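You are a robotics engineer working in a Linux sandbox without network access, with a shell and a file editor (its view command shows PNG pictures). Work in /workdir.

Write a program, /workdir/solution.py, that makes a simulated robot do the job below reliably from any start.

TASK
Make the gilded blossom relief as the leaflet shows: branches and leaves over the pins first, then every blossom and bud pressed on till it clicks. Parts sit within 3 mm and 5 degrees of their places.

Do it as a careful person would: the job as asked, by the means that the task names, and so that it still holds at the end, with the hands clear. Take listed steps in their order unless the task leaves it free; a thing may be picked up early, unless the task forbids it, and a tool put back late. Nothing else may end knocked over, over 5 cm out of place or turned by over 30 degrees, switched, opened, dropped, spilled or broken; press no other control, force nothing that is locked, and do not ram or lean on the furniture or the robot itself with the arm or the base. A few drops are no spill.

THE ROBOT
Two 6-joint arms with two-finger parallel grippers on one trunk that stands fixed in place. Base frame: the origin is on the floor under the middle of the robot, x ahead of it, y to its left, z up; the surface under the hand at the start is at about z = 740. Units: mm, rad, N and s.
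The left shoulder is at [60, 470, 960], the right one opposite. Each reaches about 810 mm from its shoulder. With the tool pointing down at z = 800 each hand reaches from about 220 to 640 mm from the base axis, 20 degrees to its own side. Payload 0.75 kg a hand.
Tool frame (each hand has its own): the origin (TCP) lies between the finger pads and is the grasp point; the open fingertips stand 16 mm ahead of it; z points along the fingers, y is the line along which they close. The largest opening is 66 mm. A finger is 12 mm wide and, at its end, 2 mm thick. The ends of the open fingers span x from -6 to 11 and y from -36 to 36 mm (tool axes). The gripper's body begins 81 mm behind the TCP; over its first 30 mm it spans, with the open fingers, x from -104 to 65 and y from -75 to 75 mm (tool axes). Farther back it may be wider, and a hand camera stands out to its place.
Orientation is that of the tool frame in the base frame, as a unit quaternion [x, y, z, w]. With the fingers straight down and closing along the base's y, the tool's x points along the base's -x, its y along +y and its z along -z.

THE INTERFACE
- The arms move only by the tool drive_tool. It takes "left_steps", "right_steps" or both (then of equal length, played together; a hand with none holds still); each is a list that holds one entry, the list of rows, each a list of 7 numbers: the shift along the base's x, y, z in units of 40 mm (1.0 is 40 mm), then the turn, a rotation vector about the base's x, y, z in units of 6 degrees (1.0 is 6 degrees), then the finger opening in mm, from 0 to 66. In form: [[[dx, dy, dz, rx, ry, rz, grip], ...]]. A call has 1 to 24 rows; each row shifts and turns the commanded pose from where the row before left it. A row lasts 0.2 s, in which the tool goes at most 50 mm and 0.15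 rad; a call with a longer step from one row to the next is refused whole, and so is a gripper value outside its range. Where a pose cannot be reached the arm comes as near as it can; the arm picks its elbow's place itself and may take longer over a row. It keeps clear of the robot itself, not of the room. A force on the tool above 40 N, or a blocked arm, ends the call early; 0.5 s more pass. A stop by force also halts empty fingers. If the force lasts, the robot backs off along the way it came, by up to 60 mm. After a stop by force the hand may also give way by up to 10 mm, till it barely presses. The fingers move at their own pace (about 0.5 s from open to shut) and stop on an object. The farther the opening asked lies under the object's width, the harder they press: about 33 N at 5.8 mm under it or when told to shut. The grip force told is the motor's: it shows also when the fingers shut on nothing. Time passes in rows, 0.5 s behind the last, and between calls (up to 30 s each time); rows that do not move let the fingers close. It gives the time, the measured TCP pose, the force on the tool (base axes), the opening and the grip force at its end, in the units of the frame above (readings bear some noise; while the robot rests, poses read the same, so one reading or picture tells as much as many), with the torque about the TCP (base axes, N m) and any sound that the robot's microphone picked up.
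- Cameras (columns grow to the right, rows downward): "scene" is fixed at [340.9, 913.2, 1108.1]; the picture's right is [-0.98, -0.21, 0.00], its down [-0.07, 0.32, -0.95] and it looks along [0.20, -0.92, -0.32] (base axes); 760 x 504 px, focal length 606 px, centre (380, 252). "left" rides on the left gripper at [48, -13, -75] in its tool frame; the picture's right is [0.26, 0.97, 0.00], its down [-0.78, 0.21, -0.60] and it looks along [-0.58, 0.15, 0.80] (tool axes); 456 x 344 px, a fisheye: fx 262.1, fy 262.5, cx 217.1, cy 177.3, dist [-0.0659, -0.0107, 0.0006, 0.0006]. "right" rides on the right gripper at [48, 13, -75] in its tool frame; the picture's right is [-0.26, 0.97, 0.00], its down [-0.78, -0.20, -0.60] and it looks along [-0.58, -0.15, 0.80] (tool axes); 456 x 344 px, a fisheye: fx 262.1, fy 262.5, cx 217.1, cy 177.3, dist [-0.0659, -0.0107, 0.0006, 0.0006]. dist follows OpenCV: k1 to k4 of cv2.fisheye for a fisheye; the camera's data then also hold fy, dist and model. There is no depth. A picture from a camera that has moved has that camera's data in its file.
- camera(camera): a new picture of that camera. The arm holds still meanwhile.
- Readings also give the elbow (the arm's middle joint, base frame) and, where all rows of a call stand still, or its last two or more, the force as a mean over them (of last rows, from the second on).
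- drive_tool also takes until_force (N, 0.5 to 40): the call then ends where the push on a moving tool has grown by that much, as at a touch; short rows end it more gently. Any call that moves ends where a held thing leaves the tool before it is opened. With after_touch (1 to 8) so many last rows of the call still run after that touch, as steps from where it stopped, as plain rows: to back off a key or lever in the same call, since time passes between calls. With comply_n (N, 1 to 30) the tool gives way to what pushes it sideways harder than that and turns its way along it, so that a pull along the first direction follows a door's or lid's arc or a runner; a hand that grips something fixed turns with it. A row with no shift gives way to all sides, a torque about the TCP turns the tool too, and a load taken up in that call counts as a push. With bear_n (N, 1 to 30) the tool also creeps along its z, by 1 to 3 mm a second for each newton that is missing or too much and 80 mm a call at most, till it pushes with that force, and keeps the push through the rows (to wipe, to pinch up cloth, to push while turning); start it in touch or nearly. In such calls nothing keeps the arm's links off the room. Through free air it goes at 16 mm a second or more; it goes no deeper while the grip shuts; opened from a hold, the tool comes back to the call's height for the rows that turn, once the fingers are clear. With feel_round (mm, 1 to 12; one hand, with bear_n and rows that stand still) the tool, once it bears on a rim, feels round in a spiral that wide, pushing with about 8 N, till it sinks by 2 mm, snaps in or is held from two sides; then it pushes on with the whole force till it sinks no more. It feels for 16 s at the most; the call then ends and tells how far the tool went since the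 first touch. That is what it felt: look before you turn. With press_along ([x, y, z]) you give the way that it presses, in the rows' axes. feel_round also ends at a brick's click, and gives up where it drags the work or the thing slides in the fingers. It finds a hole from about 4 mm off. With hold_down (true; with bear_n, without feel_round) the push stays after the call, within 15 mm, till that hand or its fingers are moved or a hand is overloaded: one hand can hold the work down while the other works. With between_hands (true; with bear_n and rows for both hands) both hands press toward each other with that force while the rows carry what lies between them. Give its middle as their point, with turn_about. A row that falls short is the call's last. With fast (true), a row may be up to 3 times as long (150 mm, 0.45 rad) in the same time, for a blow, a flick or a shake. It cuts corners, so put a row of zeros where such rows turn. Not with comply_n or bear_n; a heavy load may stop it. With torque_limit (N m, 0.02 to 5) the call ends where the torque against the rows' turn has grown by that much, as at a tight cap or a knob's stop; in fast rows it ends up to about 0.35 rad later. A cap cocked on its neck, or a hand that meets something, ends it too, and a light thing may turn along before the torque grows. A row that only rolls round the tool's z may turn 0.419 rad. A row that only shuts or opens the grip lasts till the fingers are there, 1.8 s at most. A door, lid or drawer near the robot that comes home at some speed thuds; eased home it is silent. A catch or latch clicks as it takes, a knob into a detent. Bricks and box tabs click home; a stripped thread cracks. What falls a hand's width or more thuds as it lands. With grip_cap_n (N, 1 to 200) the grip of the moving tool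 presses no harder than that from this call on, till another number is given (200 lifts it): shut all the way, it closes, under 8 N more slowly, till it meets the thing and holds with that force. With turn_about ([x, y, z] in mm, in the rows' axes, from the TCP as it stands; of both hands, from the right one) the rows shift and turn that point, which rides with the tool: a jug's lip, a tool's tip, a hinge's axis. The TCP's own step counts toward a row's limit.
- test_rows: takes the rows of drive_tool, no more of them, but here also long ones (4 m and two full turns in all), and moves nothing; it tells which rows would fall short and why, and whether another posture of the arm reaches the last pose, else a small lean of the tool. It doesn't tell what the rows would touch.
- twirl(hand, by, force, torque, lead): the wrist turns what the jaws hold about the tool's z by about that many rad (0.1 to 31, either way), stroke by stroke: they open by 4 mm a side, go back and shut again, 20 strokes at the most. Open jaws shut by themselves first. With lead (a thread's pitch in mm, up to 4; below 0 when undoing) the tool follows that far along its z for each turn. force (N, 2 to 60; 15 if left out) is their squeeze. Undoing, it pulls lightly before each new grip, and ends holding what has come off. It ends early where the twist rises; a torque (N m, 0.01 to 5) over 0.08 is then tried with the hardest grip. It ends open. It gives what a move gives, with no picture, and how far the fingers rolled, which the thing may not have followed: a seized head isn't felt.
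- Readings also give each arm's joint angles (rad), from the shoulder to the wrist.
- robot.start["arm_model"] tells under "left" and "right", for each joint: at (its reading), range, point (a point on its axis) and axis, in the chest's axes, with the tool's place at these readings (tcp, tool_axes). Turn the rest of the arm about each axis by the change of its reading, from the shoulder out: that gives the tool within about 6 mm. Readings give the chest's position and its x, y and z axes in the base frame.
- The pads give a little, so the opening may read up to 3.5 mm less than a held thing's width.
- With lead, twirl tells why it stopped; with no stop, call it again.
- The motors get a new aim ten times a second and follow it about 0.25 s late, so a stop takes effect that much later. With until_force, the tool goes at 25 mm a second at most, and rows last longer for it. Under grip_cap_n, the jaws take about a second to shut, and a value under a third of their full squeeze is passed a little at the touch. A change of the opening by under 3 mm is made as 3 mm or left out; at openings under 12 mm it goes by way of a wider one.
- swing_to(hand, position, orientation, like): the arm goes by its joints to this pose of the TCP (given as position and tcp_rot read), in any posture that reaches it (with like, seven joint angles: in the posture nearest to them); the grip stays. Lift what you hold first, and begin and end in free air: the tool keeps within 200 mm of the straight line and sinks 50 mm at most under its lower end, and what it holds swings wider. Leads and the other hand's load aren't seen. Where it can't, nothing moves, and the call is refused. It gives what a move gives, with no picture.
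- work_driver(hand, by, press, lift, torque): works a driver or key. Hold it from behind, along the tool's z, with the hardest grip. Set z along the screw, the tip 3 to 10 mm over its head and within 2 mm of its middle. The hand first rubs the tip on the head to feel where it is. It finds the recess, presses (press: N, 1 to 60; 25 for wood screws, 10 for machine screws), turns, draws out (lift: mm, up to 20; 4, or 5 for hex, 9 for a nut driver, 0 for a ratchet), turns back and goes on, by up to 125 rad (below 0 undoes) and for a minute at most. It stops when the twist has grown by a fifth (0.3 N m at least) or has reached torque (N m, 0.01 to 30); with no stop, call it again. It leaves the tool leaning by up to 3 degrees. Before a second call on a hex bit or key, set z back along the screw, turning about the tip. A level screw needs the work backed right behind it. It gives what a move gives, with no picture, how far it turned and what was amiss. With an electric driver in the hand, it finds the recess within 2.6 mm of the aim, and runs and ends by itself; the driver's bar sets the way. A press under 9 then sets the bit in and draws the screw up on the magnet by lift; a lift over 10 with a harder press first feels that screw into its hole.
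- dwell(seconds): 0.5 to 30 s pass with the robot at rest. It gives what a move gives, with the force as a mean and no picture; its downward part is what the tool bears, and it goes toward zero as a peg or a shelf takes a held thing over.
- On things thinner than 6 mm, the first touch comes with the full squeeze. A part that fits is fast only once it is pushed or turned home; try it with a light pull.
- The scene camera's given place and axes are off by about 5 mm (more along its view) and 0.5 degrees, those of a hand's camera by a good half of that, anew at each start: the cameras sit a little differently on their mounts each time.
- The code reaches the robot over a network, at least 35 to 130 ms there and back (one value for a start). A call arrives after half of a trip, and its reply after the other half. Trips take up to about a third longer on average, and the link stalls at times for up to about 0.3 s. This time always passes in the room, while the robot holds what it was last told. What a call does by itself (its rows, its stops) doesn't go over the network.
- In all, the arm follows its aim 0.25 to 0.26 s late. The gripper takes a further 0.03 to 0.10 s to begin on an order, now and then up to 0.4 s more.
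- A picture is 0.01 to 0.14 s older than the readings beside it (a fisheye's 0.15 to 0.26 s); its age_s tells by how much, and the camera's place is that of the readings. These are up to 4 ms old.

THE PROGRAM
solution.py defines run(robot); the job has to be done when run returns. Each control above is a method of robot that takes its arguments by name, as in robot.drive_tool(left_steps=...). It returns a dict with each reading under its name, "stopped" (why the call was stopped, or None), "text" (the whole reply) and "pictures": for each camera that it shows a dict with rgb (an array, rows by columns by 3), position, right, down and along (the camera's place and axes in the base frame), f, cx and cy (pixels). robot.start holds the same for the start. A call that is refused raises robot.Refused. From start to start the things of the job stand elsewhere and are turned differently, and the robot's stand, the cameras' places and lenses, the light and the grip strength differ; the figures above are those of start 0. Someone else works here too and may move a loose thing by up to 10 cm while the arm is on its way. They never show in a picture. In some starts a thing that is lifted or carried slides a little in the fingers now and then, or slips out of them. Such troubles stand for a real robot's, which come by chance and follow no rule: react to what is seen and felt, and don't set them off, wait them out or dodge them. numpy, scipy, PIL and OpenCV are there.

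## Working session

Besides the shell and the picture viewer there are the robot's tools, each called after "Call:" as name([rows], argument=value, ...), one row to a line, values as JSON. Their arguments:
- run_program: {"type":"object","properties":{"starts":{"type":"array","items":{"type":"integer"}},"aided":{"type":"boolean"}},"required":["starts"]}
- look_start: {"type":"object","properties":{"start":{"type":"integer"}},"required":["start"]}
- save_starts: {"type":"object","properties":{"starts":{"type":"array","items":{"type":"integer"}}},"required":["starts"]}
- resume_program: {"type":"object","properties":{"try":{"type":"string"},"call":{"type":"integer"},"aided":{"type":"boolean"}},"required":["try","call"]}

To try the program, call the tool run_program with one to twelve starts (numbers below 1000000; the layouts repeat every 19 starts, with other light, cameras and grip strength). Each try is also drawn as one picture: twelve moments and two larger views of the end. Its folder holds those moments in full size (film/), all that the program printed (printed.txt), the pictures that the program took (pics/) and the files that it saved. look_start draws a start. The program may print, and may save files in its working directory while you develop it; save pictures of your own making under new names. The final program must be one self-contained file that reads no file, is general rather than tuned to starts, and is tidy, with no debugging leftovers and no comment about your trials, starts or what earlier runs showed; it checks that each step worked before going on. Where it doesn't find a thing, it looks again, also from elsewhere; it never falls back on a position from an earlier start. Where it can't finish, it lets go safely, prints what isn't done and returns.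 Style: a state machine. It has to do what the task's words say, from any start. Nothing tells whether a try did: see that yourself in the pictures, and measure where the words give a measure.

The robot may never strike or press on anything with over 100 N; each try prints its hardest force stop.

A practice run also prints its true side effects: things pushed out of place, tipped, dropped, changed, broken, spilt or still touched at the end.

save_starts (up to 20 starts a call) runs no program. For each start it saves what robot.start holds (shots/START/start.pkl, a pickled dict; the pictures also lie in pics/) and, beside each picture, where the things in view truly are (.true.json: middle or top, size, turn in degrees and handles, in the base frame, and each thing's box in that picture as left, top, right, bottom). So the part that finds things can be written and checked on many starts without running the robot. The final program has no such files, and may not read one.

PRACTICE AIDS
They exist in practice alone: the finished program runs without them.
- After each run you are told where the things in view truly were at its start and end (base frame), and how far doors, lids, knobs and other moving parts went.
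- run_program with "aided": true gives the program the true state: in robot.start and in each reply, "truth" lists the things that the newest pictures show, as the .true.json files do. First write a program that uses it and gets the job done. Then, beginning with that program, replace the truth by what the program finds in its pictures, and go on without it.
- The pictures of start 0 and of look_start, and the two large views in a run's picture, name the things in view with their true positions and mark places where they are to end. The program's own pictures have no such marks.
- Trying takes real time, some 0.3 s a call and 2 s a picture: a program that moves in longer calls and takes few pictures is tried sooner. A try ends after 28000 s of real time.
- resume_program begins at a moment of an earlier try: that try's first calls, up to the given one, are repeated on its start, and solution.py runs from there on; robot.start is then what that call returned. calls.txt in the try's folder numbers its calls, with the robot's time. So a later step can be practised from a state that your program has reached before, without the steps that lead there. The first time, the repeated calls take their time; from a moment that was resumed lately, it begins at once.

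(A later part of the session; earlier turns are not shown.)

Call:
run_program(starts=[0,1,2,3,4,5,6,7,8,9], aided=true)

```text
start 0: the program ran to its end; ended at 2621 s after 1840 calls; force stops 2, the hardest at 41 N; side effects: none; picture: runs/026_start0/film.png
truly, at the start (base frame, mm): gilded panel middle [536.0, -75.0, 758.0], turned -91.0 degrees; thick branch middle [387.0, 198.0, 744.0], turned -126.0 degrees; long branch middle [606.0, 191.0, 744.0], turned -132.0 degrees; forked branch middle [356.0, 370.0, 744.0], turned -98.0 degrees; bent branch middle [528.0, 211.0, 744.0], turned -83.0 degrees; leaf rosette middle [620.0, 125.0, 744.0], turned -111.0 degrees; leaf rosette middle [696.0, 197.0, 744.0], turned -66.0 degrees; leaf rosette middle [710.0, 306.0, 744.0], turned 0.0 degrees; white blossom middle [366.0, -298.0, 747.0], turned -85.0 degrees; white blossom middle [505.0, -373.0, 747.0], turned -57.0 degrees; white blossom middle [579.0, -425.0, 747.0], turned -44.0 degrees; white blossom middle [502.0, -548.0, 747.0], turned -11.0 degrees; white blossom middle [736.0, -284.0, 747.0], turned 12.0 degrees; pink blossom middle [442.0, -322.0, 747.0], turned 53.0 degrees; pink blossom middle [395.0, -411.0, 747.0], turned 94.0 degrees; pink blossom middle [614.0, -294.0, 747.0], turned 122.0 degrees
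truly, at the end (base frame, mm): gilded panel middle [522.0, -60.0, 758.0], turned -93.0 degrees; thick branch middle [465.0, 24.0, 764.0], turned -93.0 degrees; long branch middle [557.0, -124.0, 764.0], turned -93.0 degrees; forked branch middle [551.0, 17.0, 764.0], turned -93.0 degrees; bent branch middle [477.0, -118.0, 764.0], turned -93.0 degrees; leaf rosette middle [582.0, -42.0, 764.0], turned -150.0 degrees; leaf rosette middle [517.0, -144.0, 764.0], turned -153.0 degrees; leaf rosette middle [436.0, -16.0, 764.0], turned -93.0 degrees; white blossom middle [568.0, -137.0, 776.0], turned 51.0 degrees; white blossom middle [457.0, 48.0, 776.0], turned -21.0 degrees; white blossom middle [489.0, -13.0, 776.0], turned 53.0 degrees; white blossom middle [466.0, -82.0, 776.0], turned 51.0 degrees; white blossom middle [581.0, 13.0, 776.0], turned 51.0 degrees; pink blossom middle [529.0, -80.0, 776.0], turned -21.0 degrees; pink blossom middle [468.0, -147.0, 776.0], turned -165.0 degrees; pink blossom middle [521.0, 29.0, 776.0], turned 125.0 degrees
The relief is made.
calls 1840 views 299 clock 2620.8 cpu 249 wall 2515

start 1: the program ran to its end; ended at 1314 s after 837 calls; force stops 0; side effects: none; picture: runs/026_start1/film.png
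truly, at the start (base frame, mm): gilded panel middle [514.0, 31.0, 758.0], turned -76.0 degrees; thick branch middle [413.0, 307.0, 744.0], turned -114.0 degrees; long branch middle [594.0, 317.0, 744.0], turned -124.0 degrees; forked branch middle [472.0, 494.0, 744.0], turned -48.0 degrees; bent branch middle [517.0, 322.0, 744.0], turned -93.0 degrees; leaf rosette middle [701.0, 186.0, 744.0], turned -89.0 degrees; leaf rosette middle [639.0, 240.0, 744.0], turned -98.0 degrees; leaf rosette middle [715.0, 268.0, 744.0], turned -63.0 degrees; white blossom middle [396.0, -201.0, 747.0], turned -76.0 degrees; white blossom middle [519.0, -263.0, 747.0], turned -46.0 degrees; white blossom middle [456.0, -198.0, 747.0], turned -67.0 degrees; white blossom middle [326.0, -405.0, 747.0], turned 39.0 degrees; white blossom middle [682.0, -204.0, 747.0], turned 34.0 degrees; pink blossom middle [460.0, -307.0, 747.0], turned 60.0 degrees; pink blossom middle [530.0, -355.0, 747.0], turned 98.0 degrees; pink blossom middle [575.0, -174.0, 747.0], turned 114.0 degrees
truly, at the end (base frame, mm): gilded panel middle [431.0, -6.0, 758.0], turned -85.0 degrees; thick branch middle [364.0, 70.0, 764.0], turned -85.0 degrees; long branch middle [474.0, -65.0, 764.0], turned -85.0 degrees; forked branch middle [450.0, 74.0, 764.0], turned -85.0 degrees; bent branch middle [394.0, -70.0, 764.0], turned -85.0 degrees; leaf rosette middle [768.0, 205.0, 744.0], turned -87.0 degrees; leaf rosette middle [340.0, 27.0, 764.0], turned -86.0 degrees; leaf rosette middle [489.0, 19.0, 764.0], turned 155.0 degrees; white blossom middle [390.0, -246.0, 747.0], turned -81.0 degrees; white blossom middle [519.0, -263.0, 747.0], turned -46.0 degrees; white blossom middle [468.0, -396.0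, 747.0], turned -92.0 degrees; white blossom middle [326.0, -405.0, 747.0], turned 39.0 degrees; white blossom middle [682.0, -204.0, 747.0], turned 34.0 degrees; pink blossom middle [460.0, -307.0, 747.0], turned 60.0 degrees; pink blossom middle [530.0, -355.0, 747.0], turned 98.0 degrees; pink blossom middle [575.0, -174.0, 747.0], turned 114.0 degrees
Not done, as too many tries in a row went wrong: leaf rosette at (85, 0), bud at (-20, 60), bud at (85, 0), bud at (-40, -87), pink blossom at (-125, 36), pink blossom at (-88, -5), pink blossom at (20, 8), pink blossom at (30, 85), pink blossom at (90, -50), white blossom at (-105, -70), white blossom at (-75, 55), white blossom at (-45, -35), white blossom at (25, -55), white blossom at (75, 50).
calls 837 views 159 clock 1314.2 cpu 182 wall 1186

start 2: the program ran to its end; ended at 2943 s after 1851 calls; force stops 0; side effects: none; picture: runs/026_start2/film.png
truly, at the start (base frame, mm): gilded panel middle [550.0, 16.0, 758.0], turned -92.0 degrees; thick branch middle [382.0, 278.0, 744.0], turned -149.0 degrees; long branch middle [622.0, 291.0, 744.0], turned -122.0 degrees; forked branch middle [441.0, 474.0, 744.0], turned -101.0 degrees; bent branch middle [510.0, 308.0, 744.0], turned -85.0 degrees; leaf rosette middle [696.0, 214.0, 744.0], turned -89.0 degrees; leaf rosette middle [686.0, 289.0, 744.0], turned -63.0 degrees; leaf rosette middle [680.0, 388.0, 744.0], turned -32.0 degrees; white blossom middle [355.0, -162.0, 747.0], turned -67.0 degrees; white blossom middle [447.0, -190.0, 747.0], turned -29.0 degrees; white blossom middle [502.0, -255.0, 747.0], turned -4.0 degrees; white blossom middle [428.0, -422.0, 747.0], turned -25.0 degrees; white blossom middle [642.0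, -221.0, 747.0], turned 20.0 degrees; pink blossom middle [440.0, -249.0, 747.0], turned 65.0 degrees; pink blossom middle [564.0, -309.0, 747.0], turned 107.0 degrees; pink blossom middle [576.0, -219.0, 747.0], turned 109.0 degrees
truly, at the end (base frame, mm): gilded panel middle [543.0, 8.0, 758.0], turned -93.0 degrees; thick branch middle [486.0, 91.0, 764.0], turned -93.0 degrees; long branch middle [578.0, -57.0, 764.0], turned -93.0 degrees; forked branch middle [572.0, 84.0, 764.0], turned -93.0 degrees; bent branch middle [498.0, -50.0, 764.0], turned -93.0 degrees; leaf rosette middle [538.0, -77.0, 764.0], turned -34.0 degrees; leaf rosette middle [603.0, 25.0, 764.0], turned 121.0 degrees; leaf rosette middle [458.0, 52.0, 764.0], turned -93.0 degrees; white blossom middle [478.0, 116.0, 776.0], turned 52.0 degrees; white blossom middle [589.0, -69.0, 776.0], turned 51.0 degrees; white blossom middle [510.0, 55.0, 776.0], turned 60.0 degrees; white blossom middle [487.0, -14.0, 776.0], turned 51.0 degrees; white blossom middle [602.0, 80.0, 776.0], turned -92.0 degrees; pink blossom middle [550.0, -12.0, 776.0], turned -22.0 degrees; pink blossom middle [489.0, -79.0, 776.0], turned -166.0 degrees; pink blossom middle [574.0, -8.0, 767.0], turned 68.0 degrees
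Not done, as too many tries in a row went wrong: pink blossom at (-125, 36).
calls 1851 views 317 clock 2943.4 cpu 415 wall 2919

start 3: the program ran to its end; ended at 2510 s after 1641 calls; force stops 0; side effects: none; picture: runs/026_start3/film.png
truly, at the start (base frame, mm): gilded panel middle [549.0, 2.0, 758.0], turned -90.0 degrees; thick branch middle [470.0, 272.0, 744.0], turned -101.0 degrees; long branch middle [631.0, 319.0, 744.0], turned -113.0 degrees; forked branch middle [503.0, 479.0, 744.0], turned -71.0 degrees; bent branch middle [404.0, 299.0, 744.0], turned -102.0 degrees; leaf rosette middle [634.0, 207.0, 744.0], turned -76.0 degrees; leaf rosette middle [729.0, 231.0, 744.0], turned -71.0 degrees; leaf rosette middle [674.0, 308.0, 744.0], turned -75.0 degrees; white blossom middle [341.0, -80.0, 747.0], turned -120.0 degrees; white blossom middle [532.0, -265.0, 747.0], turned -63.0 degrees; white blossom middle [687.0, -340.0, 747.0], turned -60.0 degrees; white blossom middle [396.0, -397.0, 747.0], turned -32.0 degrees; white blossom middle [644.0, -228.0, 747.0], turned 36.0 degrees; pink blossom middle [372.0, -168.0, 747.0], turned 45.0 degrees; pink blossom middle [580.0, -326.0, 747.0], turned 83.0 degrees; pink blossom middle [582.0, -206.0, 747.0], turned 122.0 degrees
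truly, at the end (base frame, mm): gilded panel middle [531.0, -3.0, 758.0], turned -90.0 degrees; thick branch middle [470.0, 78.0, 764.0], turned -90.0 degrees; long branch middle [569.0, -66.0, 764.0], turned -90.0 degrees; forked branch middle [556.0, 75.0, 764.0], turned -90.0 degrees; bent branch middle [488.0, -63.0, 764.0], turned -90.0 degrees; leaf rosette middle [590.0, 17.0, 764.0], turned -91.0 degrees; leaf rosette middle [530.0, -88.0, 764.0], turned -150.0 degrees; leaf rosette middle [443.0, 37.0, 764.0], turned 150.0 degrees; white blossom middle [476.0, -28.0, 776.0], turned -90.0 degrees; white blossom middle [496.0, 42.0, 776.0], turned 127.0 degrees; white blossom middle [461.0, 102.0, 776.0], turned 56.0 degrees; white blossom middle [581.0, -78.0, 776.0], turned 54.0 degrees; white blossom middle [586.0, 72.0, 776.0], turned 126.0 degrees; pink blossom middle [567.0, 122.0, 776.0], turned 126.0 degrees; pink blossom middle [539.0, -23.0, 776.0], turned -162.0 degrees; pink blossom middle [526.0, 85.0, 776.0], turned 127.0 degrees
Not done, as too many tries in a row went wrong: bud at (-20, 60).
calls 1641 views 289 clock 2510.0 cpu 282 wall 2412

start 4: the program ran to its end; ended at 1848 s after 1212 calls; force stops 11, the hardest at 47 N; side effects: none; picture: runs/026_start4/film.png
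truly, at the start (base frame, mm): gilded panel middle [496.0, 16.0, 758.0], turned -96.0 degrees; thick branch middle [407.0, 276.0, 744.0], turned -118.0 degrees; long branch middle [623.0, 295.0, 744.0], turned -136.0 degrees; forked branch middle [408.0, 445.0, 744.0], turned -94.0 degrees; bent branch middle [582.0, 341.0, 744.0], turned -101.0 degrees; leaf rosette middle [660.0, 167.0, 744.0], turned -67.0 degrees; leaf rosette middle [675.0, 239.0, 744.0], turned -73.0 degrees; leaf rosette middle [709.0, 382.0, 744.0], turned -25.0 degrees; white blossom middle [449.0, -183.0, 747.0], turned -91.0 degrees; white blossom middle [512.0, -266.0, 747.0], turned -64.0 degrees; white blossom middle [656.0, -364.0, 747.0], turned -33.0 degrees; white blossom middle [329.0, -276.0, 747.0], turned 10.0 degrees; white blossom middle [574.0, -262.0, 747.0], turned 33.0 degrees; pink blossom middle [449.0, -246.0, 747.0], turned 36.0 degrees; pink blossom middle [562.0, -341.0, 747.0], turned 79.0 degrees; pink blossom middle [647.0, -185.0, 747.0], turned 128.0 degrees
truly, at the end (base frame, mm): gilded panel middle [493.0, 6.0, 758.0], turned -92.0 degrees; thick branch middle [435.0, 89.0, 764.0], turned -92.0 degrees; long branch middle [530.0, -58.0, 764.0], turned -92.0 degrees; forked branch middle [521.0, 83.0, 764.0], turned -92.0 degrees; bent branch middle [449.0, -53.0, 764.0], turned -92.0 degrees; leaf rosette middle [490.0, -78.0, 764.0], turned 29.0 degrees; leaf rosette middle [407.0, 48.0, 764.0], turned 149.0 degrees; leaf rosette middle [553.0, 25.0, 764.0], turned -91.0 degrees; white blossom middle [438.0, -17.0, 776.0], turned -92.0 degrees; white blossom middle [252.0, -276.0, 747.0], turned -116.0 degrees; white blossom middle [656.0, -364.0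, 747.0], turned -33.0 degrees; white blossom middle [541.0, -70.0, 776.0], turned -19.0 degrees; white blossom middle [459.0, 52.0, 776.0], turned 125.0 degrees; pink blossom middle [449.0, -246.0, 747.0], turned 36.0 degrees; pink blossom middle [562.0, -341.0, 747.0], turned 79.0 degrees; pink blossom middle [647.0, -185.0, 747.0], turned 128.0 degrees
Not done, as too many tries in a row went wrong: bud at (-20, 60), bud at (85, 0), bud at (-40, -87), pink blossom at (-125, 36), pink blossom at (-88, -5), pink blossom at (20, 8), pink blossom at (30, 85), pink blossom at (90, -50), white blossom at (-105, -70), white blossom at (-75, 55).
calls 1212 views 200 clock 1847.6 cpu 216 wall 1680

start 5: the program ran to its end; ended at 2150 s after 1556 calls; force stops 0; side effects: none; picture: runs/026_start5/film.png
truly, at the start (base frame, mm): gilded panel middle [496.0, 37.0, 758.0], turned -83.0 degrees; thick branch middle [438.0, 298.0, 744.0], turned -114.0 degrees; long branch middle [595.0, 317.0, 744.0], turned -124.0 degrees; forked branch middle [489.0, 496.0, 744.0], turned -77.0 degrees; bent branch middle [527.0, 316.0, 744.0], turned -98.0 degrees; leaf rosette middle [669.0, 215.0, 744.0], turned -109.0 degrees; leaf rosette middle [664.0, 294.0, 744.0], turned -79.0 degrees; leaf rosette middle [724.0, 319.0, 744.0], turned -68.0 degrees; white blossom middle [319.0, -79.0, 747.0], turned -103.0 degrees; white blossom middle [511.0, -262.0, 747.0], turned -49.0 degrees; white blossom middle [711.0, -226.0, 747.0], turned -56.0 degrees; white blossom middle [320.0, -296.0, 747.0], turned -24.0 degrees; white blossom middle [649.0, -183.0, 747.0], turned 34.0 degrees; pink blossom middle [416.0, -191.0, 747.0], turned 72.0 degrees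; pink blossom middle [515.0, -375.0, 747.0], turned 117.0 degrees; pink blossom middle [569.0, -198.0, 747.0], turned 123.0 degrees
truly, at the end (base frame, mm): gilded panel middle [493.0, 19.0, 758.0], turned -80.0 degrees; thick branch middle [419.0, 88.0, 764.0], turned -80.0 degrees; long branch middle [542.0, -36.0, 764.0], turned -80.0 degrees; forked branch middle [504.0, 100.0, 764.0], turned -80.0 degrees; bent branch middle [462.0, -47.0, 764.0], turned -80.0 degrees; leaf rosette middle [400.0, 42.0, 764.0], turned 161.0 degrees; leaf rosette middle [548.0, 49.0, 764.0], turned -139.0 degrees; leaf rosette middle [508.0, -64.0, 764.0], turned -141.0 degrees; white blossom middle [443.0, -15.0, 776.0], turned -80.0 degrees; white blossom middle [534.0, 103.0, 776.0], turned -8.0 degrees; white blossom middle [450.0, 57.0, 776.0], turned -81.0 degrees; white blossom middle [405.0, 110.0, 776.0], turned -151.0 degrees; pink blossom middle [460.0, -78.0, 776.0], turned 136.0 degrees; pink blossom middle [504.0, 1.0, 776.0], turned -152.0 degrees; pink blossom middle [472.0, 105.0, 776.0], turned -81.0 degrees; pink blossom middle [506.0, 148.0, 776.0], turned -153.0 degrees
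The relief is made.
calls 1556 views 256 clock 2149.6 cpu 200 wall 2131

start 6: the program ran to its end; ended at 2407 s after 1604 calls; force stops 0; side effects: none; picture: runs/026_start6/film.png
truly, at the start (base frame, mm): gilded panel middle [524.0, 9.0, 758.0], turned -92.0 degrees; thick branch middle [341.0, 263.0, 744.0], turned -97.0 degrees; long branch middle [600.0, 310.0, 744.0], turned -143.0 degrees; forked branch middle [516.0, 468.0, 744.0], turned -90.0 degrees; bent branch middle [533.0, 282.0, 744.0], turned -84.0 degrees; leaf rosette middle [663.0, 229.0, 744.0], turned -99.0 degrees; leaf rosette middle [690.0, 295.0, 744.0], turned -65.0 degrees; leaf rosette middle [671.0, 430.0, 744.0], turned -62.0 degrees; white blossom middle [419.0, -208.0, 747.0], turned -72.0 degrees; white blossom middle [514.0, -257.0, 747.0], turned -47.0 degrees; white blossom middle [641.0, -273.0, 747.0], turned -23.0 degrees; white blossom middle [521.0, -455.0, 747.0], turned 18.0 degrees; white blossom middle [689.0, -196.0, 747.0], turned 41.0 degrees; pink blossom middle [434.0, -289.0, 747.0], turned 40.0 degrees; pink blossom middle [444.0, -358.0, 747.0], turned 94.0 degrees; pink blossom middle [570.0, -195.0, 747.0], turned 144.0 degrees
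truly, at the end (base frame, mm): gilded panel middle [520.0, 5.0, 758.0], turned -93.0 degrees; thick branch middle [463.0, 88.0, 764.0], turned -93.0 degrees; long branch middle [555.0, -60.0, 764.0], turned -93.0 degrees; forked branch middle [549.0, 81.0, 764.0], turned -93.0 degrees; bent branch middle [474.0, -53.0, 764.0], turned -93.0 degrees; leaf rosette middle [580.0, 22.0, 764.0], turned -93.0 degrees; leaf rosette middle [515.0, -80.0, 764.0], turned -153.0 degrees; leaf rosette middle [434.0, 49.0, 764.0], turned 28.0 degrees; white blossom middle [415.0, -116.0, 767.0], turned 19.0 degrees; white blossom middle [464.0, -17.0, 776.0], turned -21.0 degrees; white blossom middle [455.0, 114.0, 776.0], turned 53.0 degrees; white blossom middle [566.0, -72.0, 776.0], turned 123.0 degrees; white blossom middle [487.0, 52.0, 776.0], turned 126.0 degrees; pink blossom middle [527.0, -15.0, 776.0], turned 123.0 degrees; pink blossom middle [603.0, -29.0, 776.0], turned 123.0 degrees; pink blossom middle [519.0, 93.0, 776.0], turned 123.0 degrees
Not done, as too many tries in a row went wrong: white blossom at (-75, 55).
calls 1604 views 288 clock 2407.0 cpu 310 wall 2427

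start 7: the program ran to its end; ended at 2966 s after 1798 calls; force stops 1, the hardest at 56 N; side effects: none; picture: runs/026_start7/film.png
truly, at the start (base frame, mm): gilded panel middle [495.0, 49.0, 758.0], turned -89.0 degrees; thick branch middle [436.0, 299.0, 744.0], turned -121.0 degrees; long branch middle [595.0, 317.0, 744.0], turned -124.0 degrees; forked branch middle [385.0, 481.0, 744.0], turned -89.0 degrees; bent branch middle [524.0, 327.0, 744.0], turned -112.0 degrees; leaf rosette middle [677.0, 100.0, 744.0], turned -59.0 degrees; leaf rosette middle [662.0, 250.0, 744.0], turned -88.0 degrees; leaf rosette middle [695.0, 389.0, 744.0], turned -69.0 degrees; white blossom middle [409.0, -205.0, 747.0], turned -92.0 degrees; white blossom middle [519.0, -253.0, 747.0], turned -42.0 degrees; white blossom middle [703.0, -312.0, 747.0], turned -50.0 degrees; white blossom middle [430.0, -340.0, 747.0], turned 8.0 degrees; white blossom middle [650.0, -221.0, 747.0], turned 48.0 degrees; pink blossom middle [369.0, -262.0, 747.0], turned 100.0 degrees; pink blossom middle [488.0, -348.0, 747.0], turned 107.0 degrees; pink blossom middle [510.0, -141.0, 747.0], turned 132.0 degrees
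truly, at the end (base frame, mm): gilded panel middle [489.0, 42.0, 758.0], turned -78.0 degrees; thick branch middle [413.0, 108.0, 764.0], turned -78.0 degrees; long branch middle [540.0, -11.0, 764.0], turned -78.0 degrees; forked branch middle [497.0, 124.0, 764.0], turned -78.0 degrees; bent branch middle [460.0, -26.0, 764.0], turned -78.0 degrees; leaf rosette middle [506.0, -41.0, 764.0], turned -78.0 degrees; leaf rosette middle [543.0, 74.0, 764.0], turned -137.0 degrees; leaf rosette middle [395.0, 63.0, 764.0], turned 103.0 degrees; white blossom middle [554.0, -20.0, 776.0], turned -6.0 degrees; white blossom middle [445.0, 79.0, 776.0], turned -150.0 degrees; white blossom middle [527.0, 127.0, 776.0], turned -6.0 degrees; white blossom middle [440.0, 7.0, 776.0], turned 67.0 degrees; white blossom middle [398.0, 131.0, 776.0], turned 141.0 degrees; pink blossom middle [470.0, -6.0, 770.0], turned -40.0 degrees; pink blossom middle [578.0, 31.0, 776.0], turned 139.0 degrees; pink blossom middle [497.0, 172.0, 776.0], turned -149.0 degrees
Not done, as too many tries in a row went wrong: bud at (85, 0), pink blossom at (20, 8).
calls 1798 views 331 clock 2966.2 cpu 446 wall 2828

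start 8: the program ran to its end; ended at 2605 s after 1799 calls; force stops 0; side effects: none; picture: runs/026_start8/film.png
truly, at the start (base frame, mm): gilded panel middle [491.0, 0.0, 758.0], turned -93.0 degrees; thick branch middle [329.0, 292.0, 744.0], turned -143.0 degrees; long branch middle [610.0, 270.0, 744.0], turned -144.0 degrees; forked branch middle [469.0, 462.0, 744.0], turned -82.0 degrees; bent branch middle [476.0, 279.0, 744.0], turned -108.0 degrees; leaf rosette middle [676.0, 185.0, 744.0], turned -78.0 degrees; leaf rosette middle [707.0, 294.0, 744.0], turned -87.0 degrees; leaf rosette middle [644.0, 376.0, 744.0], turned -64.0 degrees; white blossom middle [318.0, -85.0, 747.0], turned -74.0 degrees; white blossom middle [512.0, -266.0, 747.0], turned -48.0 degrees; white blossom middle [683.0, -340.0, 747.0], turned -23.0 degrees; white blossom middle [311.0, -294.0, 747.0], turned 13.0 degrees; white blossom middle [652.0, -134.0, 747.0], turned 8.0 degrees; pink blossom middle [449.0, -255.0, 747.0], turned 94.0 degrees; pink blossom middle [460.0, -356.0, 747.0], turned 73.0 degrees; pink blossom middle [612.0, -205.0, 747.0], turned 105.0 degrees
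truly, at the end (base frame, mm): gilded panel middle [490.0, -11.0, 758.0], turned -92.0 degrees; thick branch middle [433.0, 72.0, 764.0], turned -92.0 degrees; long branch middle [526.0, -75.0, 764.0], turned -92.0 degrees; forked branch middle [518.0, 66.0, 764.0], turned -92.0 degrees; bent branch middle [445.0, -69.0, 764.0], turned -92.0 degrees; leaf rosette middle [486.0, -95.0, 764.0], turned -149.0 degrees; leaf rosette middle [550.0, 7.0, 764.0], turned -152.0 degrees; leaf rosette middle [404.0, 32.0, 764.0], turned 148.0 degrees; white blossom middle [434.0, -34.0, 776.0], turned -19.0 degrees; white blossom middle [457.0, 36.0, 776.0], turned 52.0 degrees; white blossom middle [424.0, 97.0, 776.0], turned -165.0 degrees; white blossom middle [548.0, 62.0, 776.0], turned 52.0 degrees; pink blossom middle [574.0, -44.0, 776.0], turned 124.0 degrees; pink blossom middle [437.0, -98.0, 776.0], turned 124.0 degrees; pink blossom middle [488.0, 78.0, 776.0], turned 124.0 degrees; pink blossom middle [497.0, -31.0, 776.0], turned -92.0 degrees
The relief is made.
calls 1799 views 308 clock 2604.7 cpu 300 wall 2532

start 9: the program ran to its end; ended at 3401 s after 2131 calls; force stops 0; side effects: relief red11 on the floor; picture: runs/026_start9/film.png
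truly, at the start (base frame, mm): gilded panel middle [494.0, 41.0, 758.0], turned -95.0 degrees; thick branch middle [314.0, 287.0, 744.0], turned -86.0 degrees; long branch middle [641.0, 328.0, 744.0], turned -108.0 degrees; forked branch middle [444.0, 441.0, 744.0], turned -90.0 degrees; bent branch middle [478.0, 300.0, 744.0], turned -103.0 degrees; leaf rosette middle [678.0, 176.0, 744.0], turned -80.0 degrees; leaf rosette middle [696.0, 241.0, 744.0], turned -37.0 degrees; leaf rosette middle [728.0, 326.0, 744.0], turned -71.0 degrees; white blossom middle [325.0, -106.0, 747.0], turned -75.0 degrees; white blossom middle [425.0, -167.0, 747.0], turned -39.0 degrees; white blossom middle [629.0, -312.0, 747.0], turned -54.0 degrees; white blossom middle [466.0, -403.0, 747.0], turned 6.0 degrees; white blossom middle [655.0, -150.0, 747.0], turned 25.0 degrees; pink blossom middle [459.0, -293.0, 747.0], turned 103.0 degrees; pink blossom middle [551.0, -256.0, 747.0], turned 94.0 degrees; pink blossom middle [575.0, -172.0, 747.0], turned 127.0 degrees
truly, at the end (base frame, mm): gilded panel middle [492.0, 41.0, 758.0], turned -91.0 degrees; thick branch middle [433.0, 123.0, 764.0], turned -91.0 degrees; long branch middle [529.0, -23.0, 764.0], turned -91.0 degrees; forked branch middle [519.0, 118.0, 764.0], turned -91.0 degrees; bent branch middle [448.0, -19.0, 764.0], turned -91.0 degrees; leaf rosette middle [490.0, -44.0, 764.0], turned 89.0 degrees; leaf rosette middle [406.0, 82.0, 764.0], turned -151.0 degrees; leaf rosette middle [552.0, 59.0, 764.0], turned -90.0 degrees; white blossom middle [458.0, 87.0, 776.0], turned -18.0 degrees; white blossom middle [437.0, 17.0, 776.0], turned -19.0 degrees; white blossom middle [540.0, -35.0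, 776.0], turned 126.0 degrees; white blossom middle [545.0, 24.0, 767.0], turned 67.0 degrees; white blossom middle [424.0, 148.0, 776.0], turned 53.0 degrees; pink blossom middle [499.0, 21.0, 776.0], turned 125.0 degrees; pink blossom middle [576.0, 9.0, 776.0], turned 52.0 degrees; pink blossom middle [489.0, 129.0, 776.0], turned 125.0 degrees
Not done, as too many tries in a row went wrong: bud at (85, 0), pink blossom at (-125, 36), white blossom at (-75, 55).
calls 2131 views 432 clock 3401.5 cpu 553 wall 3172
```

```bash
cd /workdir/dev; for s in 0 1 2; do echo "== $s"; ./ev 026_start$s 120 | head -70; done
```

```text
== 0
INJECT thick [303 174 836] lean 11 table
v33 0.86   ADDED thick [293 174 744] lean 1 -0.3  TRUE [282 167 744] tilt 0
INJECT forked [404 36 848] lean 26 panel
v50 0.99   ADDED forked [424 28 765] lean 0 19.9 panel TRUE [424 23 764] tilt 0
PICK #281 sb1 right forked [424 28 760] tilt 25 -> upright lean 0 w 12 cost 5.0
v56 0.94   ADDED forked [434 -501 744] lean 0 -0.9  TRUE [431 -496 744] tilt 0
WITHDRAW #353 sb2
INJECT bent [475 171 894] lean 83 table
v69 0.89   ADDED bent [595 203 742] lean 0 -2.4  TRUE [598 194 744] tilt 0
INJECT white [334 -213 830] lean 21 table
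v114 0.90   ADDED white [383 -201 742] lean 178 -1.2  TRUE [383 -201 747] tilt 180
PICK #701 sb1 right white [383 -201 738] tilt 38 -> upright lean 178 w 35 cost 4.9
v120 0.96   ADDED white [449 -570 750] lean 41 -2.0  TRUE [448 -568 750] tilt 40
PICK #737 sb2 right white [449 -570 737] tilt 0 -> upright lean 41 w 35 cost 0.0
v126 0.95   ADDED white [411 -249 749] lean 1 -0.8  TRUE [411 -250 747] tilt 0
INJECT white [395 -181 858] lean 54 table
v137 0.95   ADDED white [384 -209 742] lean 179 -1.4  TRUE [384 -211 747] tilt 180
PICK #843 sb1 right white [384 -209 738] tilt 38 -> upright lean 179 w 35 cost 4.9
    settle failed [-2.3 -2.2 -3.5] False
PICK #855 sb2 right white [381 -212 734] tilt 38 -> upright lean 179 w 35 cost 4.9
    settle failed [-1.4 -2.2 -4.0] False
PICK #867 sb3 right white [382 -212 733] tilt 38 -> upright lean 179 w 35 cost 4.9
    settle failed [-2.1 -0.5 -4.4] False
PICK #879 sb4 right white [382 -212 733] tilt 38 -> upright lean 179 w 35 cost 4.9
   #891 drive_tool stopped in row 2 (right hand): the force on the tool passed its limit at 41 N (the readings are from 
    settle failed [0.3 0.6 -3.2] True
PICK #891 sb5 right white [383 -210 735] tilt 25 -> upright lean 179 w 35 cost 2.1
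   #903 drive_tool stopped in row 2 (right hand): the force on the tool passed its limit at 40 N (the readings are from 
    settle failed [0.2 0.7 -3.5] True
PICK #903 sb6 right white [383 -212 734] tilt 38 -> upright lean 179 w 35 cost 4.9
v153 0.96   ADDED white [491 -538 750] lean 41 -1.9  TRUE [492 -538 750] tilt 40
PICK #940 sb7 right white [491 -538 737] tilt 0 -> upright lean 41 w 35 cost 1.6
v159 0.95   ADDED white [510 -553 749] lean 1 -1.7  TRUE [511 -551 747] tilt 0
INJECT white [518 -195 827] lean 27 table
v170 0.93   ADDED white [511 -187 747] lean 1 -3.1  TRUE [512 -187 747] tilt 0
INJECT white [497 -334 829] lean 33 table
v181 0.96   ADDED white [517 -305 741] lean 179 -2.1  TRUE [517 -304 747] tilt 180
PICK #1109 sb1 right white [517 -305 737] tilt 38 -> upright lean 179 w 35 cost 4.9
v186 0.84   ADDED white [509 -276 741] lean 177 -2.3  TRUE [508 -275 747] tilt 180
PICK #1135 sb2 right white [509 -276 737] tilt 38 -> upright lean 177 w 35 cost 4.9
v192 0.98   ADDED white [509 -538 751] lean 42 -1.8  TRUE [512 -538 750] tilt 41
PICK #1169 sb3 right white [509 -538 737] tilt 0 -> upright lean 42 w 35 cost 0.0
v198 0.98   ADDED white [514 -548 748] lean 1 -2.1  TRUE [516 -546 747] tilt 0
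INJECT white [369 -14 828] lean 33 panel
v213 0.94   ADDED white [380 -18 769] lean 1 18.6 panel TRUE [380 -18 767] tilt 0
PICK #1295 sb1 right white [380 -18 758] tilt 25 -> upright lean 1 w 35 cost 2.1
v219 0.97   ADDED white [412 -251 749] lean 0 -1.1  TRUE [412 -251 747] tilt 0
  v237 refit False 0.21 26 
v240 0.89   ADDED pink [476 -259 751] lean 47 -1.1  TRUE [442 -322 747] tilt 0
PICK #1437 sb1 right pink [476 -259 738] tilt 0 -> upright lean 47 w 29 cost 0.0
v246 0.85   ADDED pink [487 -272 748] lean 1 -1.8  TRUE [442 -322 747] tilt 0
WITHDRAW #1538 sb0
== 1
SEARCH #51 sb0
INJECT long [350 81 928] lean 75 panel
v46 0.96   ADDED long [290 3 769] lean 6 18.1 panel TRUE [301 23 772] tilt 6
PICK #245 sb1 left long [290 3 757] tilt 0 -> upright lean 6 w 12 cost 0.9
v52 0.92   ADDED long [384 201 743] lean 0 -1.0  TRUE [402 207 744] tilt 0
INJECT bent [355 200 832] lean 6 table
v69 0.93   ADDED bent [366 198 743] lean 1 -1.0  TRUE [368 210 744] tilt 0
INJECT leaf [335 -10 829] lean 9 panel
v82 0.87   ADDED leaf [344 -6 768] lean 21 21.9 panel TRUE [346 -5 770] tilt 19
PICK #463 sb1 right leaf [344 -6 761] tilt 25 -> upright lean 21 w 37 cost 2.1
v88 0.95   ADDED leaf [484 -578 745] lean 0 1.0  TRUE [494 -574 744] tilt 0
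  v106 refit False 0.00 0 
v109 0.91   ADDED leaf [768 198 744] lean 2 -0.3  TRUE [768 205 744] tilt 0
v113 0.90   ADDED leaf [768 199 746] lean 2 1.9  TRUE [768 205 744] tilt 0
v117 0.92   ADDED leaf [768 197 744] lean 2 0.5  TRUE [768 205 744] tilt 0
v121 0.91   ADDED leaf [767 198 744] lean 2 -0.2  TRUE [768 205 744] tilt 0
v125 0.87   ADDED leaf [767 198 744] lean 2 0.4  TRUE [768 205 744] tilt 0
v129 0.91   ADDED leaf [768 198 743] lean 1 -0.3  TRUE [768 205 744] tilt 0
v133 0.92   ADDED leaf [768 197 743] lean 2 -0.3  TRUE [768 205 744] tilt 0
v137 0.92   ADDED leaf [768 198 743] lean 2 -0.5  TRUE [768 205 744] tilt 0
v141 0.91   ADDED leaf [769 197 744] lean 2 0.1  TRUE [768 205 744] tilt 0
v145 0.91   ADDED leaf [769 198 744] lean 2 0.2  TRUE [768 205 744] tilt 0
v149 0.89   ADDED leaf [769 198 743] lean 2 -0.5  TRUE [768 205 744] tilt 0
v153 0.91   ADDED leaf [769 198 743] lean 2 -0.5  TRUE [768 205 744] tilt 0
v157 0.91   ADDED leaf [769 198 743] lean 3 -0.6  TRUE [768 205 744] tilt 0
== 2
WITHDRAW #239 sb0
INJECT leaf [357 12 832] lean 35 panel
v64 0.87   ADDED leaf [362 34 764] lean 180 20.2 panel TRUE [358 36 764] tilt 180
PICK #377 sb1 right leaf [362 34 761] tilt 38 -> upright lean 180 w 37 cost 12.9
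v70 0.93   ADDED leaf [427 -559 759] lean 90 -0.9  TRUE [427 -560 757] tilt 90
PICK #415 sb2 right leaf [427 -559 740] tilt 25 -> upright lean 90 w 37 cost 2.1
v76 0.94   ADDED leaf [561 -402 746] lean 1 0.6  TRUE [559 -401 744] tilt 0
INJECT leaf [504 265 830] lean 6 table
v87 0.94   ADDED leaf [499 270 744] lean 1 -1.0  TRUE [496 271 744] tilt 0
INJECT white [337 -358 833] lean 51 table
v127 0.95   ADDED white [308 -261 742] lean 179 -2.0  TRUE [306 -260 747] tilt 180
PICK #795 sb1 right white [308 -261 738] tilt 38 -> upright lean 179 w 35 cost 4.9
v133 0.93   ADDED white [565 -443 753] lean 41 -0.4  TRUE [562 -440 750] tilt 40
PICK #833 sb2 right white [565 -443 740] tilt 0 -> upright lean 41 w 35 cost 0.0
v139 0.97   ADDED white [511 -477 751] lean 0 0.4  TRUE [510 -476 747] tilt 0
INJECT white [442 -140 831] lean 44 panel
v157 0.92   ADDED white [518 -149 753] lean 41 -0.6  TRUE [514 -149 750] tilt 41
PICK #968 sb1 right white [518 -149 740] tilt 0 -> upright lean 41 w 35 cost 0.0
v163 0.97   ADDED white [484 -298 751] lean 0 -0.0  TRUE [483 -297 747] tilt 0
INJECT pink [477 -314 828] lean 2 table
v174 0.91   ADDED pink [464 -308 753] lean 49 -0.1  TRUE [464 -309 750] tilt 49
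PICK #1066 sb1 right pink [464 -308 740] tilt 0 -> upright lean 49 w 29 cost 0.0
v180 0.88   ADDED pink [486 -298 751] lean 0 -0.7  TRUE [482 -298 747] tilt 0
INJECT pink [385 32 833] lean 35 panel
v203 0.83   ADDED pink [363 6 762] lean 177 17.5 panel TRUE [359 5 767] tilt 180
PICK #1237 sb1 left pink [363 6 758] tilt 38 -> upright lean 177 w 29 cost 4.9
v208 0.88   ADDED pink [352 -5 762] lean 176 18.2 panel TRUE [348 -4 767] tilt 180
PICK #1263 sb2 left pink [352 -5 759] tilt 38 -> upright lean 176 w 29 cost 4.9
v213 0.75   ADDED pink [355 -9 762] lean 176 18.4 panel TRUE [351 -8 767] tilt 180
PICK #1288 sb3 left pink [355 -9 759] tilt 38 -> upright lean 176 w 29 cost 5.0
v218 0.73   ADDED pink [360 -16 762] lean 175 17.9 panel TRUE [356 -14 767] tilt 180
PICK #1313 sb4 left pink [360 -16 758] tilt 38 -> upright lean 175 w 29 cost 5.0
v223 0.76   ADDED pink [382 -44 757] lean 176 12.6 panel TRUE [377 -36 767] tilt 180
  v236 refit False 0.00 0 
v239 0.96   ADDED bud [438 -383 751] lean 1 0.9 
WITHDRAW #1526 sb0
WITHDRAW #1562 sb2
v261 0.67   ADDED pink [379 -39 762] lean 169 18.0 panel TRUE [375 -40 767] tilt 180
PICK #1607 sb1 left pink [379 -39 758] tilt 38 -> upright lean 169 w 29 cost 5.8
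v266 0.68   ADDED pink [383 -47 762] lean 170 18.4 panel TRUE [376 -43 767] tilt 180
v270 0.86   ADDED pink [384 -48 763] lean 177 19.2 panel TRUE [376 -43 767] tilt 180
v274 0.79   ADDED pink [383 -49 763] lean 174 19.6 panel TRUE [376 -43 767] tilt 180
v278 0.77   ADDED pink [384 -48 762] lean 176 18.5 panel TRUE [376 -43 767] tilt 180
PICK #1673 sb5 left pink [384 -48 758] tilt 38 -> upright lean 176 w 29 cost 5.0
v283 0.85   ADDED pink [393 -55 762] lean 176 18.3 panel TRUE [388 -54 767] tilt 180
v287 0.82   ADDED pink [392 -55 761] lean 177 17.9 panel TRUE [388 -54 767] tilt 180
v291 0.87   ADDED pink [392 -54 762] lean 176 18.6 panel TRUE [388 -54 767] tilt 180
v295 0.88   ADDED pink [392 -55 761] lean 175 17.5 panel TRUE [388 -54 767] tilt 180
v299 0.87   ADDED pink [392 -55 761] lean 177 17.9 panel TRUE [388 -54 767] tilt 180
v303 0.82   ADDED pink [392 -54 761] lean 174 18.0 panel TRUE [388 -54 767] tilt 180
v307 0.77   ADDED pink [392 -55 761] lean 178 18.1 panel TRUE [388 -54 767] tilt 180
v311 0.69   ADDED pink [393 -54 762] lean 172 18.6 panel TRUE [388 -54 767] tilt 180
```

```bash
cd /workdir/dev; for s in 3 4 6; do echo "== $s"; ./ev 026_start$s 100 | sed -E 's/TRUE.*tilt/T/; s/-> upright//; s/^v([0-9]+) ([0-9.]+) +ADDED/v\1 \2/' | tail -42; done
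```

```text
== 3
INJECT bent [501 366 844] lean 17 table
v57 0.86 bent [540 311 743] lean 179 0.8  T 180
PICK #333 sb1 left bent [540 311 739] tilt 25  lean 179 w 12 cost 6.4
v63 0.98 bent [487 318 744] lean 0 1.5  T 0
INJECT white [325 -144 827] lean 12 panel
v100 0.96 white [317 -263 741] lean 179 -0.5  T 180
PICK #622 sb1 right white [317 -263 737] tilt 25  lean 179 w 35 cost 2.1
v106 0.71 white [439 -594 747] lean 41 -3.2  T 41
PICK #660 sb2 right white [439 -594 734] tilt 0  lean 41 w 35 cost 0.0
v112 0.97 white [488 -576 746] lean 1 -2.8  T 0
INJECT white [437 7 830] lean 8 panel
v135 0.96 white [432 7 769] lean 5 19.2 panel T 5
PICK #830 sb1 left white [432 7 757] tilt 25  lean 5 w 35 cost 2.1
v141 0.94 white [410 175 749] lean 0 0.1  T 0
INJECT pink [303 -61 826] lean 2 panel
v173 0.93 pink [272 -79 763] lean 177 20.3 panel T 180
PICK #1052 sb1 right pink [272 -79 759] tilt 38  lean 177 w 29 cost 4.9
v178 0.78 pink [223 -45 749] lean 1 -0.3  T 0
WITHDRAW #1101 sb2
INJECT pink [474 -349 884] lean 88 table
v190 0.82 pink [513 -396 749] lean 51 -1.6  T 49
PICK #1155 sb1 right pink [513 -396 737] tilt 0  lean 51 w 29 cost 0.0
v196 0.84 pink [511 -399 748] lean 0 -1.6  T 0
INJECT bud [319 -153 827] lean 42 panel
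v214 0.95 bud [318 -170 768] lean 84 20.6 panel
PICK #1292 sb1 right bud [318 -170 759] tilt 25  lean 84 w 16 cost 2.1
v220 0.93 bud [436 -276 748] lean 1 -0.2 
INJECT bud [467 -164 830] lean 35 table
v237 0.97 bud [458 -91 767] lean 87 19.9 panel
v241 0.92 bud [458 -92 767] lean 88 20.1 panel
v245 0.91 bud [458 -92 767] lean 84 19.5 panel
v249 0.93 bud [458 -92 767] lean 84 19.4 panel
v253 0.92 bud [458 -91 766] lean 86 19.5 panel
v257 0.95 bud [458 -91 767] lean 85 20.1 panel
v261 0.94 bud [459 -91 767] lean 84 20.2 panel
v265 0.95 bud [458 -92 766] lean 84 19.1 panel
v269 0.95 bud [458 -91 767] lean 85 19.7 panel
v273 0.94 bud [458 -91 767] lean 82 19.4 panel
v277 0.95 bud [458 -91 767] lean 84 19.5 panel
v281 0.94 bud [458 -92 767] lean 87 19.9 panel
v285 0.96 bud [459 -91 767] lean 85 19.7 panel
== 4
v132 0.92 leaf [474 185 747] lean 1 1.2  T 0
  v141 refit False 0.07 10 
v144 0.98 white [337 -314 750] lean 0 -2.6  T 0
INJECT white [365 -281 830] lean 10 table
v155 0.96 white [408 -339 749] lean 1 -3.4  T 0
INJECT white [358 -253 842] lean 68 table
v172 0.90 white [250 -279 744] lean 179 -1.2  T 180
PICK #1030 sb1 right white [250 -279 740] tilt 38  lean 179 w 35 cost 4.9
   #1042 drive_tool stopped in row 2 (right hand): the force on the tool passed its limit at 40 N (t
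    settle failed [1.0 0.5 -2.8] True
PICK #1042 sb2 right white [248 -280 737] tilt 38  lean 179 w 35 cost 4.9
   #1054 drive_tool stopped in row 2 (right hand): the force on the tool passed its limit at 42 N (t
    settle failed [0.4 0.3 -3.4] True
PICK #1054 sb3 right white [248 -280 737] tilt 38  lean 179 w 35 cost 4.9
   #1066 drive_tool stopped in row 3 (right hand): the force on the tool passed its limit at 46 N (t
    settle failed [-0.9 -0.3 -3.5] True
PICK #1066 sb4 right white [248 -280 736] tilt 38  lean 179 w 35 cost 4.9
   #1077 drive_tool stopped in row 2 (right hand): the force on the tool passed its limit at 45 N (t
    settle failed [-3.3 -0.2 -4.0] True
PICK #1077 sb5 right white [248 -279 736] tilt 38  lean 179 w 35 cost 4.9
   #1087 drive_tool stopped in row 2 (right hand): the force on the tool passed its limit at 40 N (t
    settle failed [2.7 0.3 -3.6] True
PICK #1087 sb6 right white [248 -280 736] tilt 38  lean 179 w 35 cost 4.9
   #1098 drive_tool stopped in row 2 (right hand): the force on the tool passed its limit at 46 N (t
    settle failed [1.0 0.9 -4.3] True
PICK #1098 sb7 right white [247 -280 736] tilt 38  lean 179 w 35 cost 4.9
    settle failed [1.6 -1.2 -3.7] False
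PICK #1110 sb8 right white [248 -280 736] tilt 38  lean 179 w 35 cost 4.9
   #1122 drive_tool stopped in row 2 (right hand): the force on the tool passed its limit at 47 N (t
    settle failed [1.9 1.8 -3.7] True
PICK #1122 sb9 right white [248 -280 736] tilt 38  lean 179 w 35 cost 4.9
   #1133 drive_tool stopped in row 2 (right hand): the force on the tool passed its limit at 44 N (t
    settle failed [0.4 -0.3 -3.3] True
PICK #1133 sb10 right white [248 -279 737] tilt 38  lean 179 w 35 cost 4.9
   #1144 drive_tool stopped in row 2 (right hand): the force on the tool passed its limit at 40 N (t
    settle failed [1.1 0.2 -3.8] True
PICK #1144 sb11 right white [248 -279 736] tilt 25  lean 179 w 35 cost 2.1
   #1155 drive_tool stopped in row 3 (right hand): the force on the tool passed its limit at 42 N (t
    settle failed [0.6 1.3 -3.3] True
PICK #1155 sb12 right white [250 -279 737] tilt 38  lean 179 w 35 cost 4.9
   #1168 drive_tool stopped in row 3 (right hand): the force on the tool passed its limit at 43 N (t
    settle failed [1.8 0.7 -3.7] True
== 6
v176 0.84 pink [459 -274 748] lean 0 -2.2  T 0
INJECT bud [378 -194 829] lean 6 table
v205 0.84 bud [377 -279 747] lean 84 -1.3 
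PICK #1196 sb1 right bud [377 -279 738] tilt 25  lean 84 w 16 cost 2.1
v211 0.96 bud [438 -248 749] lean 3 -1.1 
INJECT bud [473 -272 831] lean 4 table
v223 0.97 bud [535 -417 747] lean 82 -1.6 
PICK #1301 sb1 right bud [535 -417 738] tilt 25  lean 82 w 16 cost 2.1
v229 0.96 bud [514 -420 749] lean 1 -1.2 
v239 0.93 white [257 -157 763] lean 179 19.7 panel T 180
PICK #1396 sb1 right white [257 -157 759] tilt 38  lean 179 w 35 cost 4.9
  v240 refit False 0.19 22 
v243 0.96 white [257 -158 763] lean 179 19.4 panel T 180
PICK #1409 sb2 right white [257 -158 759] tilt 38  lean 179 w 35 cost 4.9
  v244 refit False 0.17 20 
v247 0.96 white [257 -158 763] lean 179 19.8 panel T 180
PICK #1423 sb3 right white [257 -158 759] tilt 38  lean 179 w 35 cost 4.9
  v248 refit False 0.18 21 
v251 0.96 white [256 -157 762] lean 179 18.8 panel T 180
PICK #1436 sb4 right white [256 -157 758] tilt 38  lean 179 w 35 cost 4.9
  v252 refit False 0.22 26 
v255 0.93 white [256 -157 763] lean 180 19.4 panel T 180
PICK #1450 sb5 right white [256 -157 759] tilt 38  lean 180 w 35 cost 4.9
  v256 refit False 0.19 22 
v259 0.94 white [257 -158 763] lean 180 19.4 panel T 180
PICK #1464 sb6 right white [257 -158 759] tilt 38  lean 180 w 35 cost 4.9
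  v260 refit False 0.20 23 
v263 0.87 white [256 -158 762] lean 179 18.7 panel T 180
PICK #1477 sb7 right white [256 -158 758] tilt 38  lean 179 w 35 cost 4.9
  v264 refit False 0.15 16 
v267 0.74 white [257 -157 762] lean 179 19.1 panel T 180
PICK #1490 sb8 right white [257 -157 759] tilt 25  lean 179 w 35 cost 2.1
PICK #1494 sb9 right white [256 -159 757] tilt 38  lean 179 w 35 cost 4.9
  v269 refit False 0.23 26 
v273 0.95 white [256 -158 762] lean 179 19.0 panel T 180
PICK #1512 sb10 right white [256 -158 758] tilt 38  lean 179 w 35 cost 12.9
  v274 refit False 0.21 25 
v277 0.90 white [256 -158 763] lean 180 19.2 panel T 180
PICK #1526 sb11 right white [256 -158 759] tilt 38  lean 180 w 35 cost 4.9
  v278 refit False 0.22 26 
v281 0.92 white [256 -158 762] lean 180 18.9 panel T 180
PICK #1540 sb12 right white [256 -158 758] tilt 25  lean 180 w 35 cost 2.1
```

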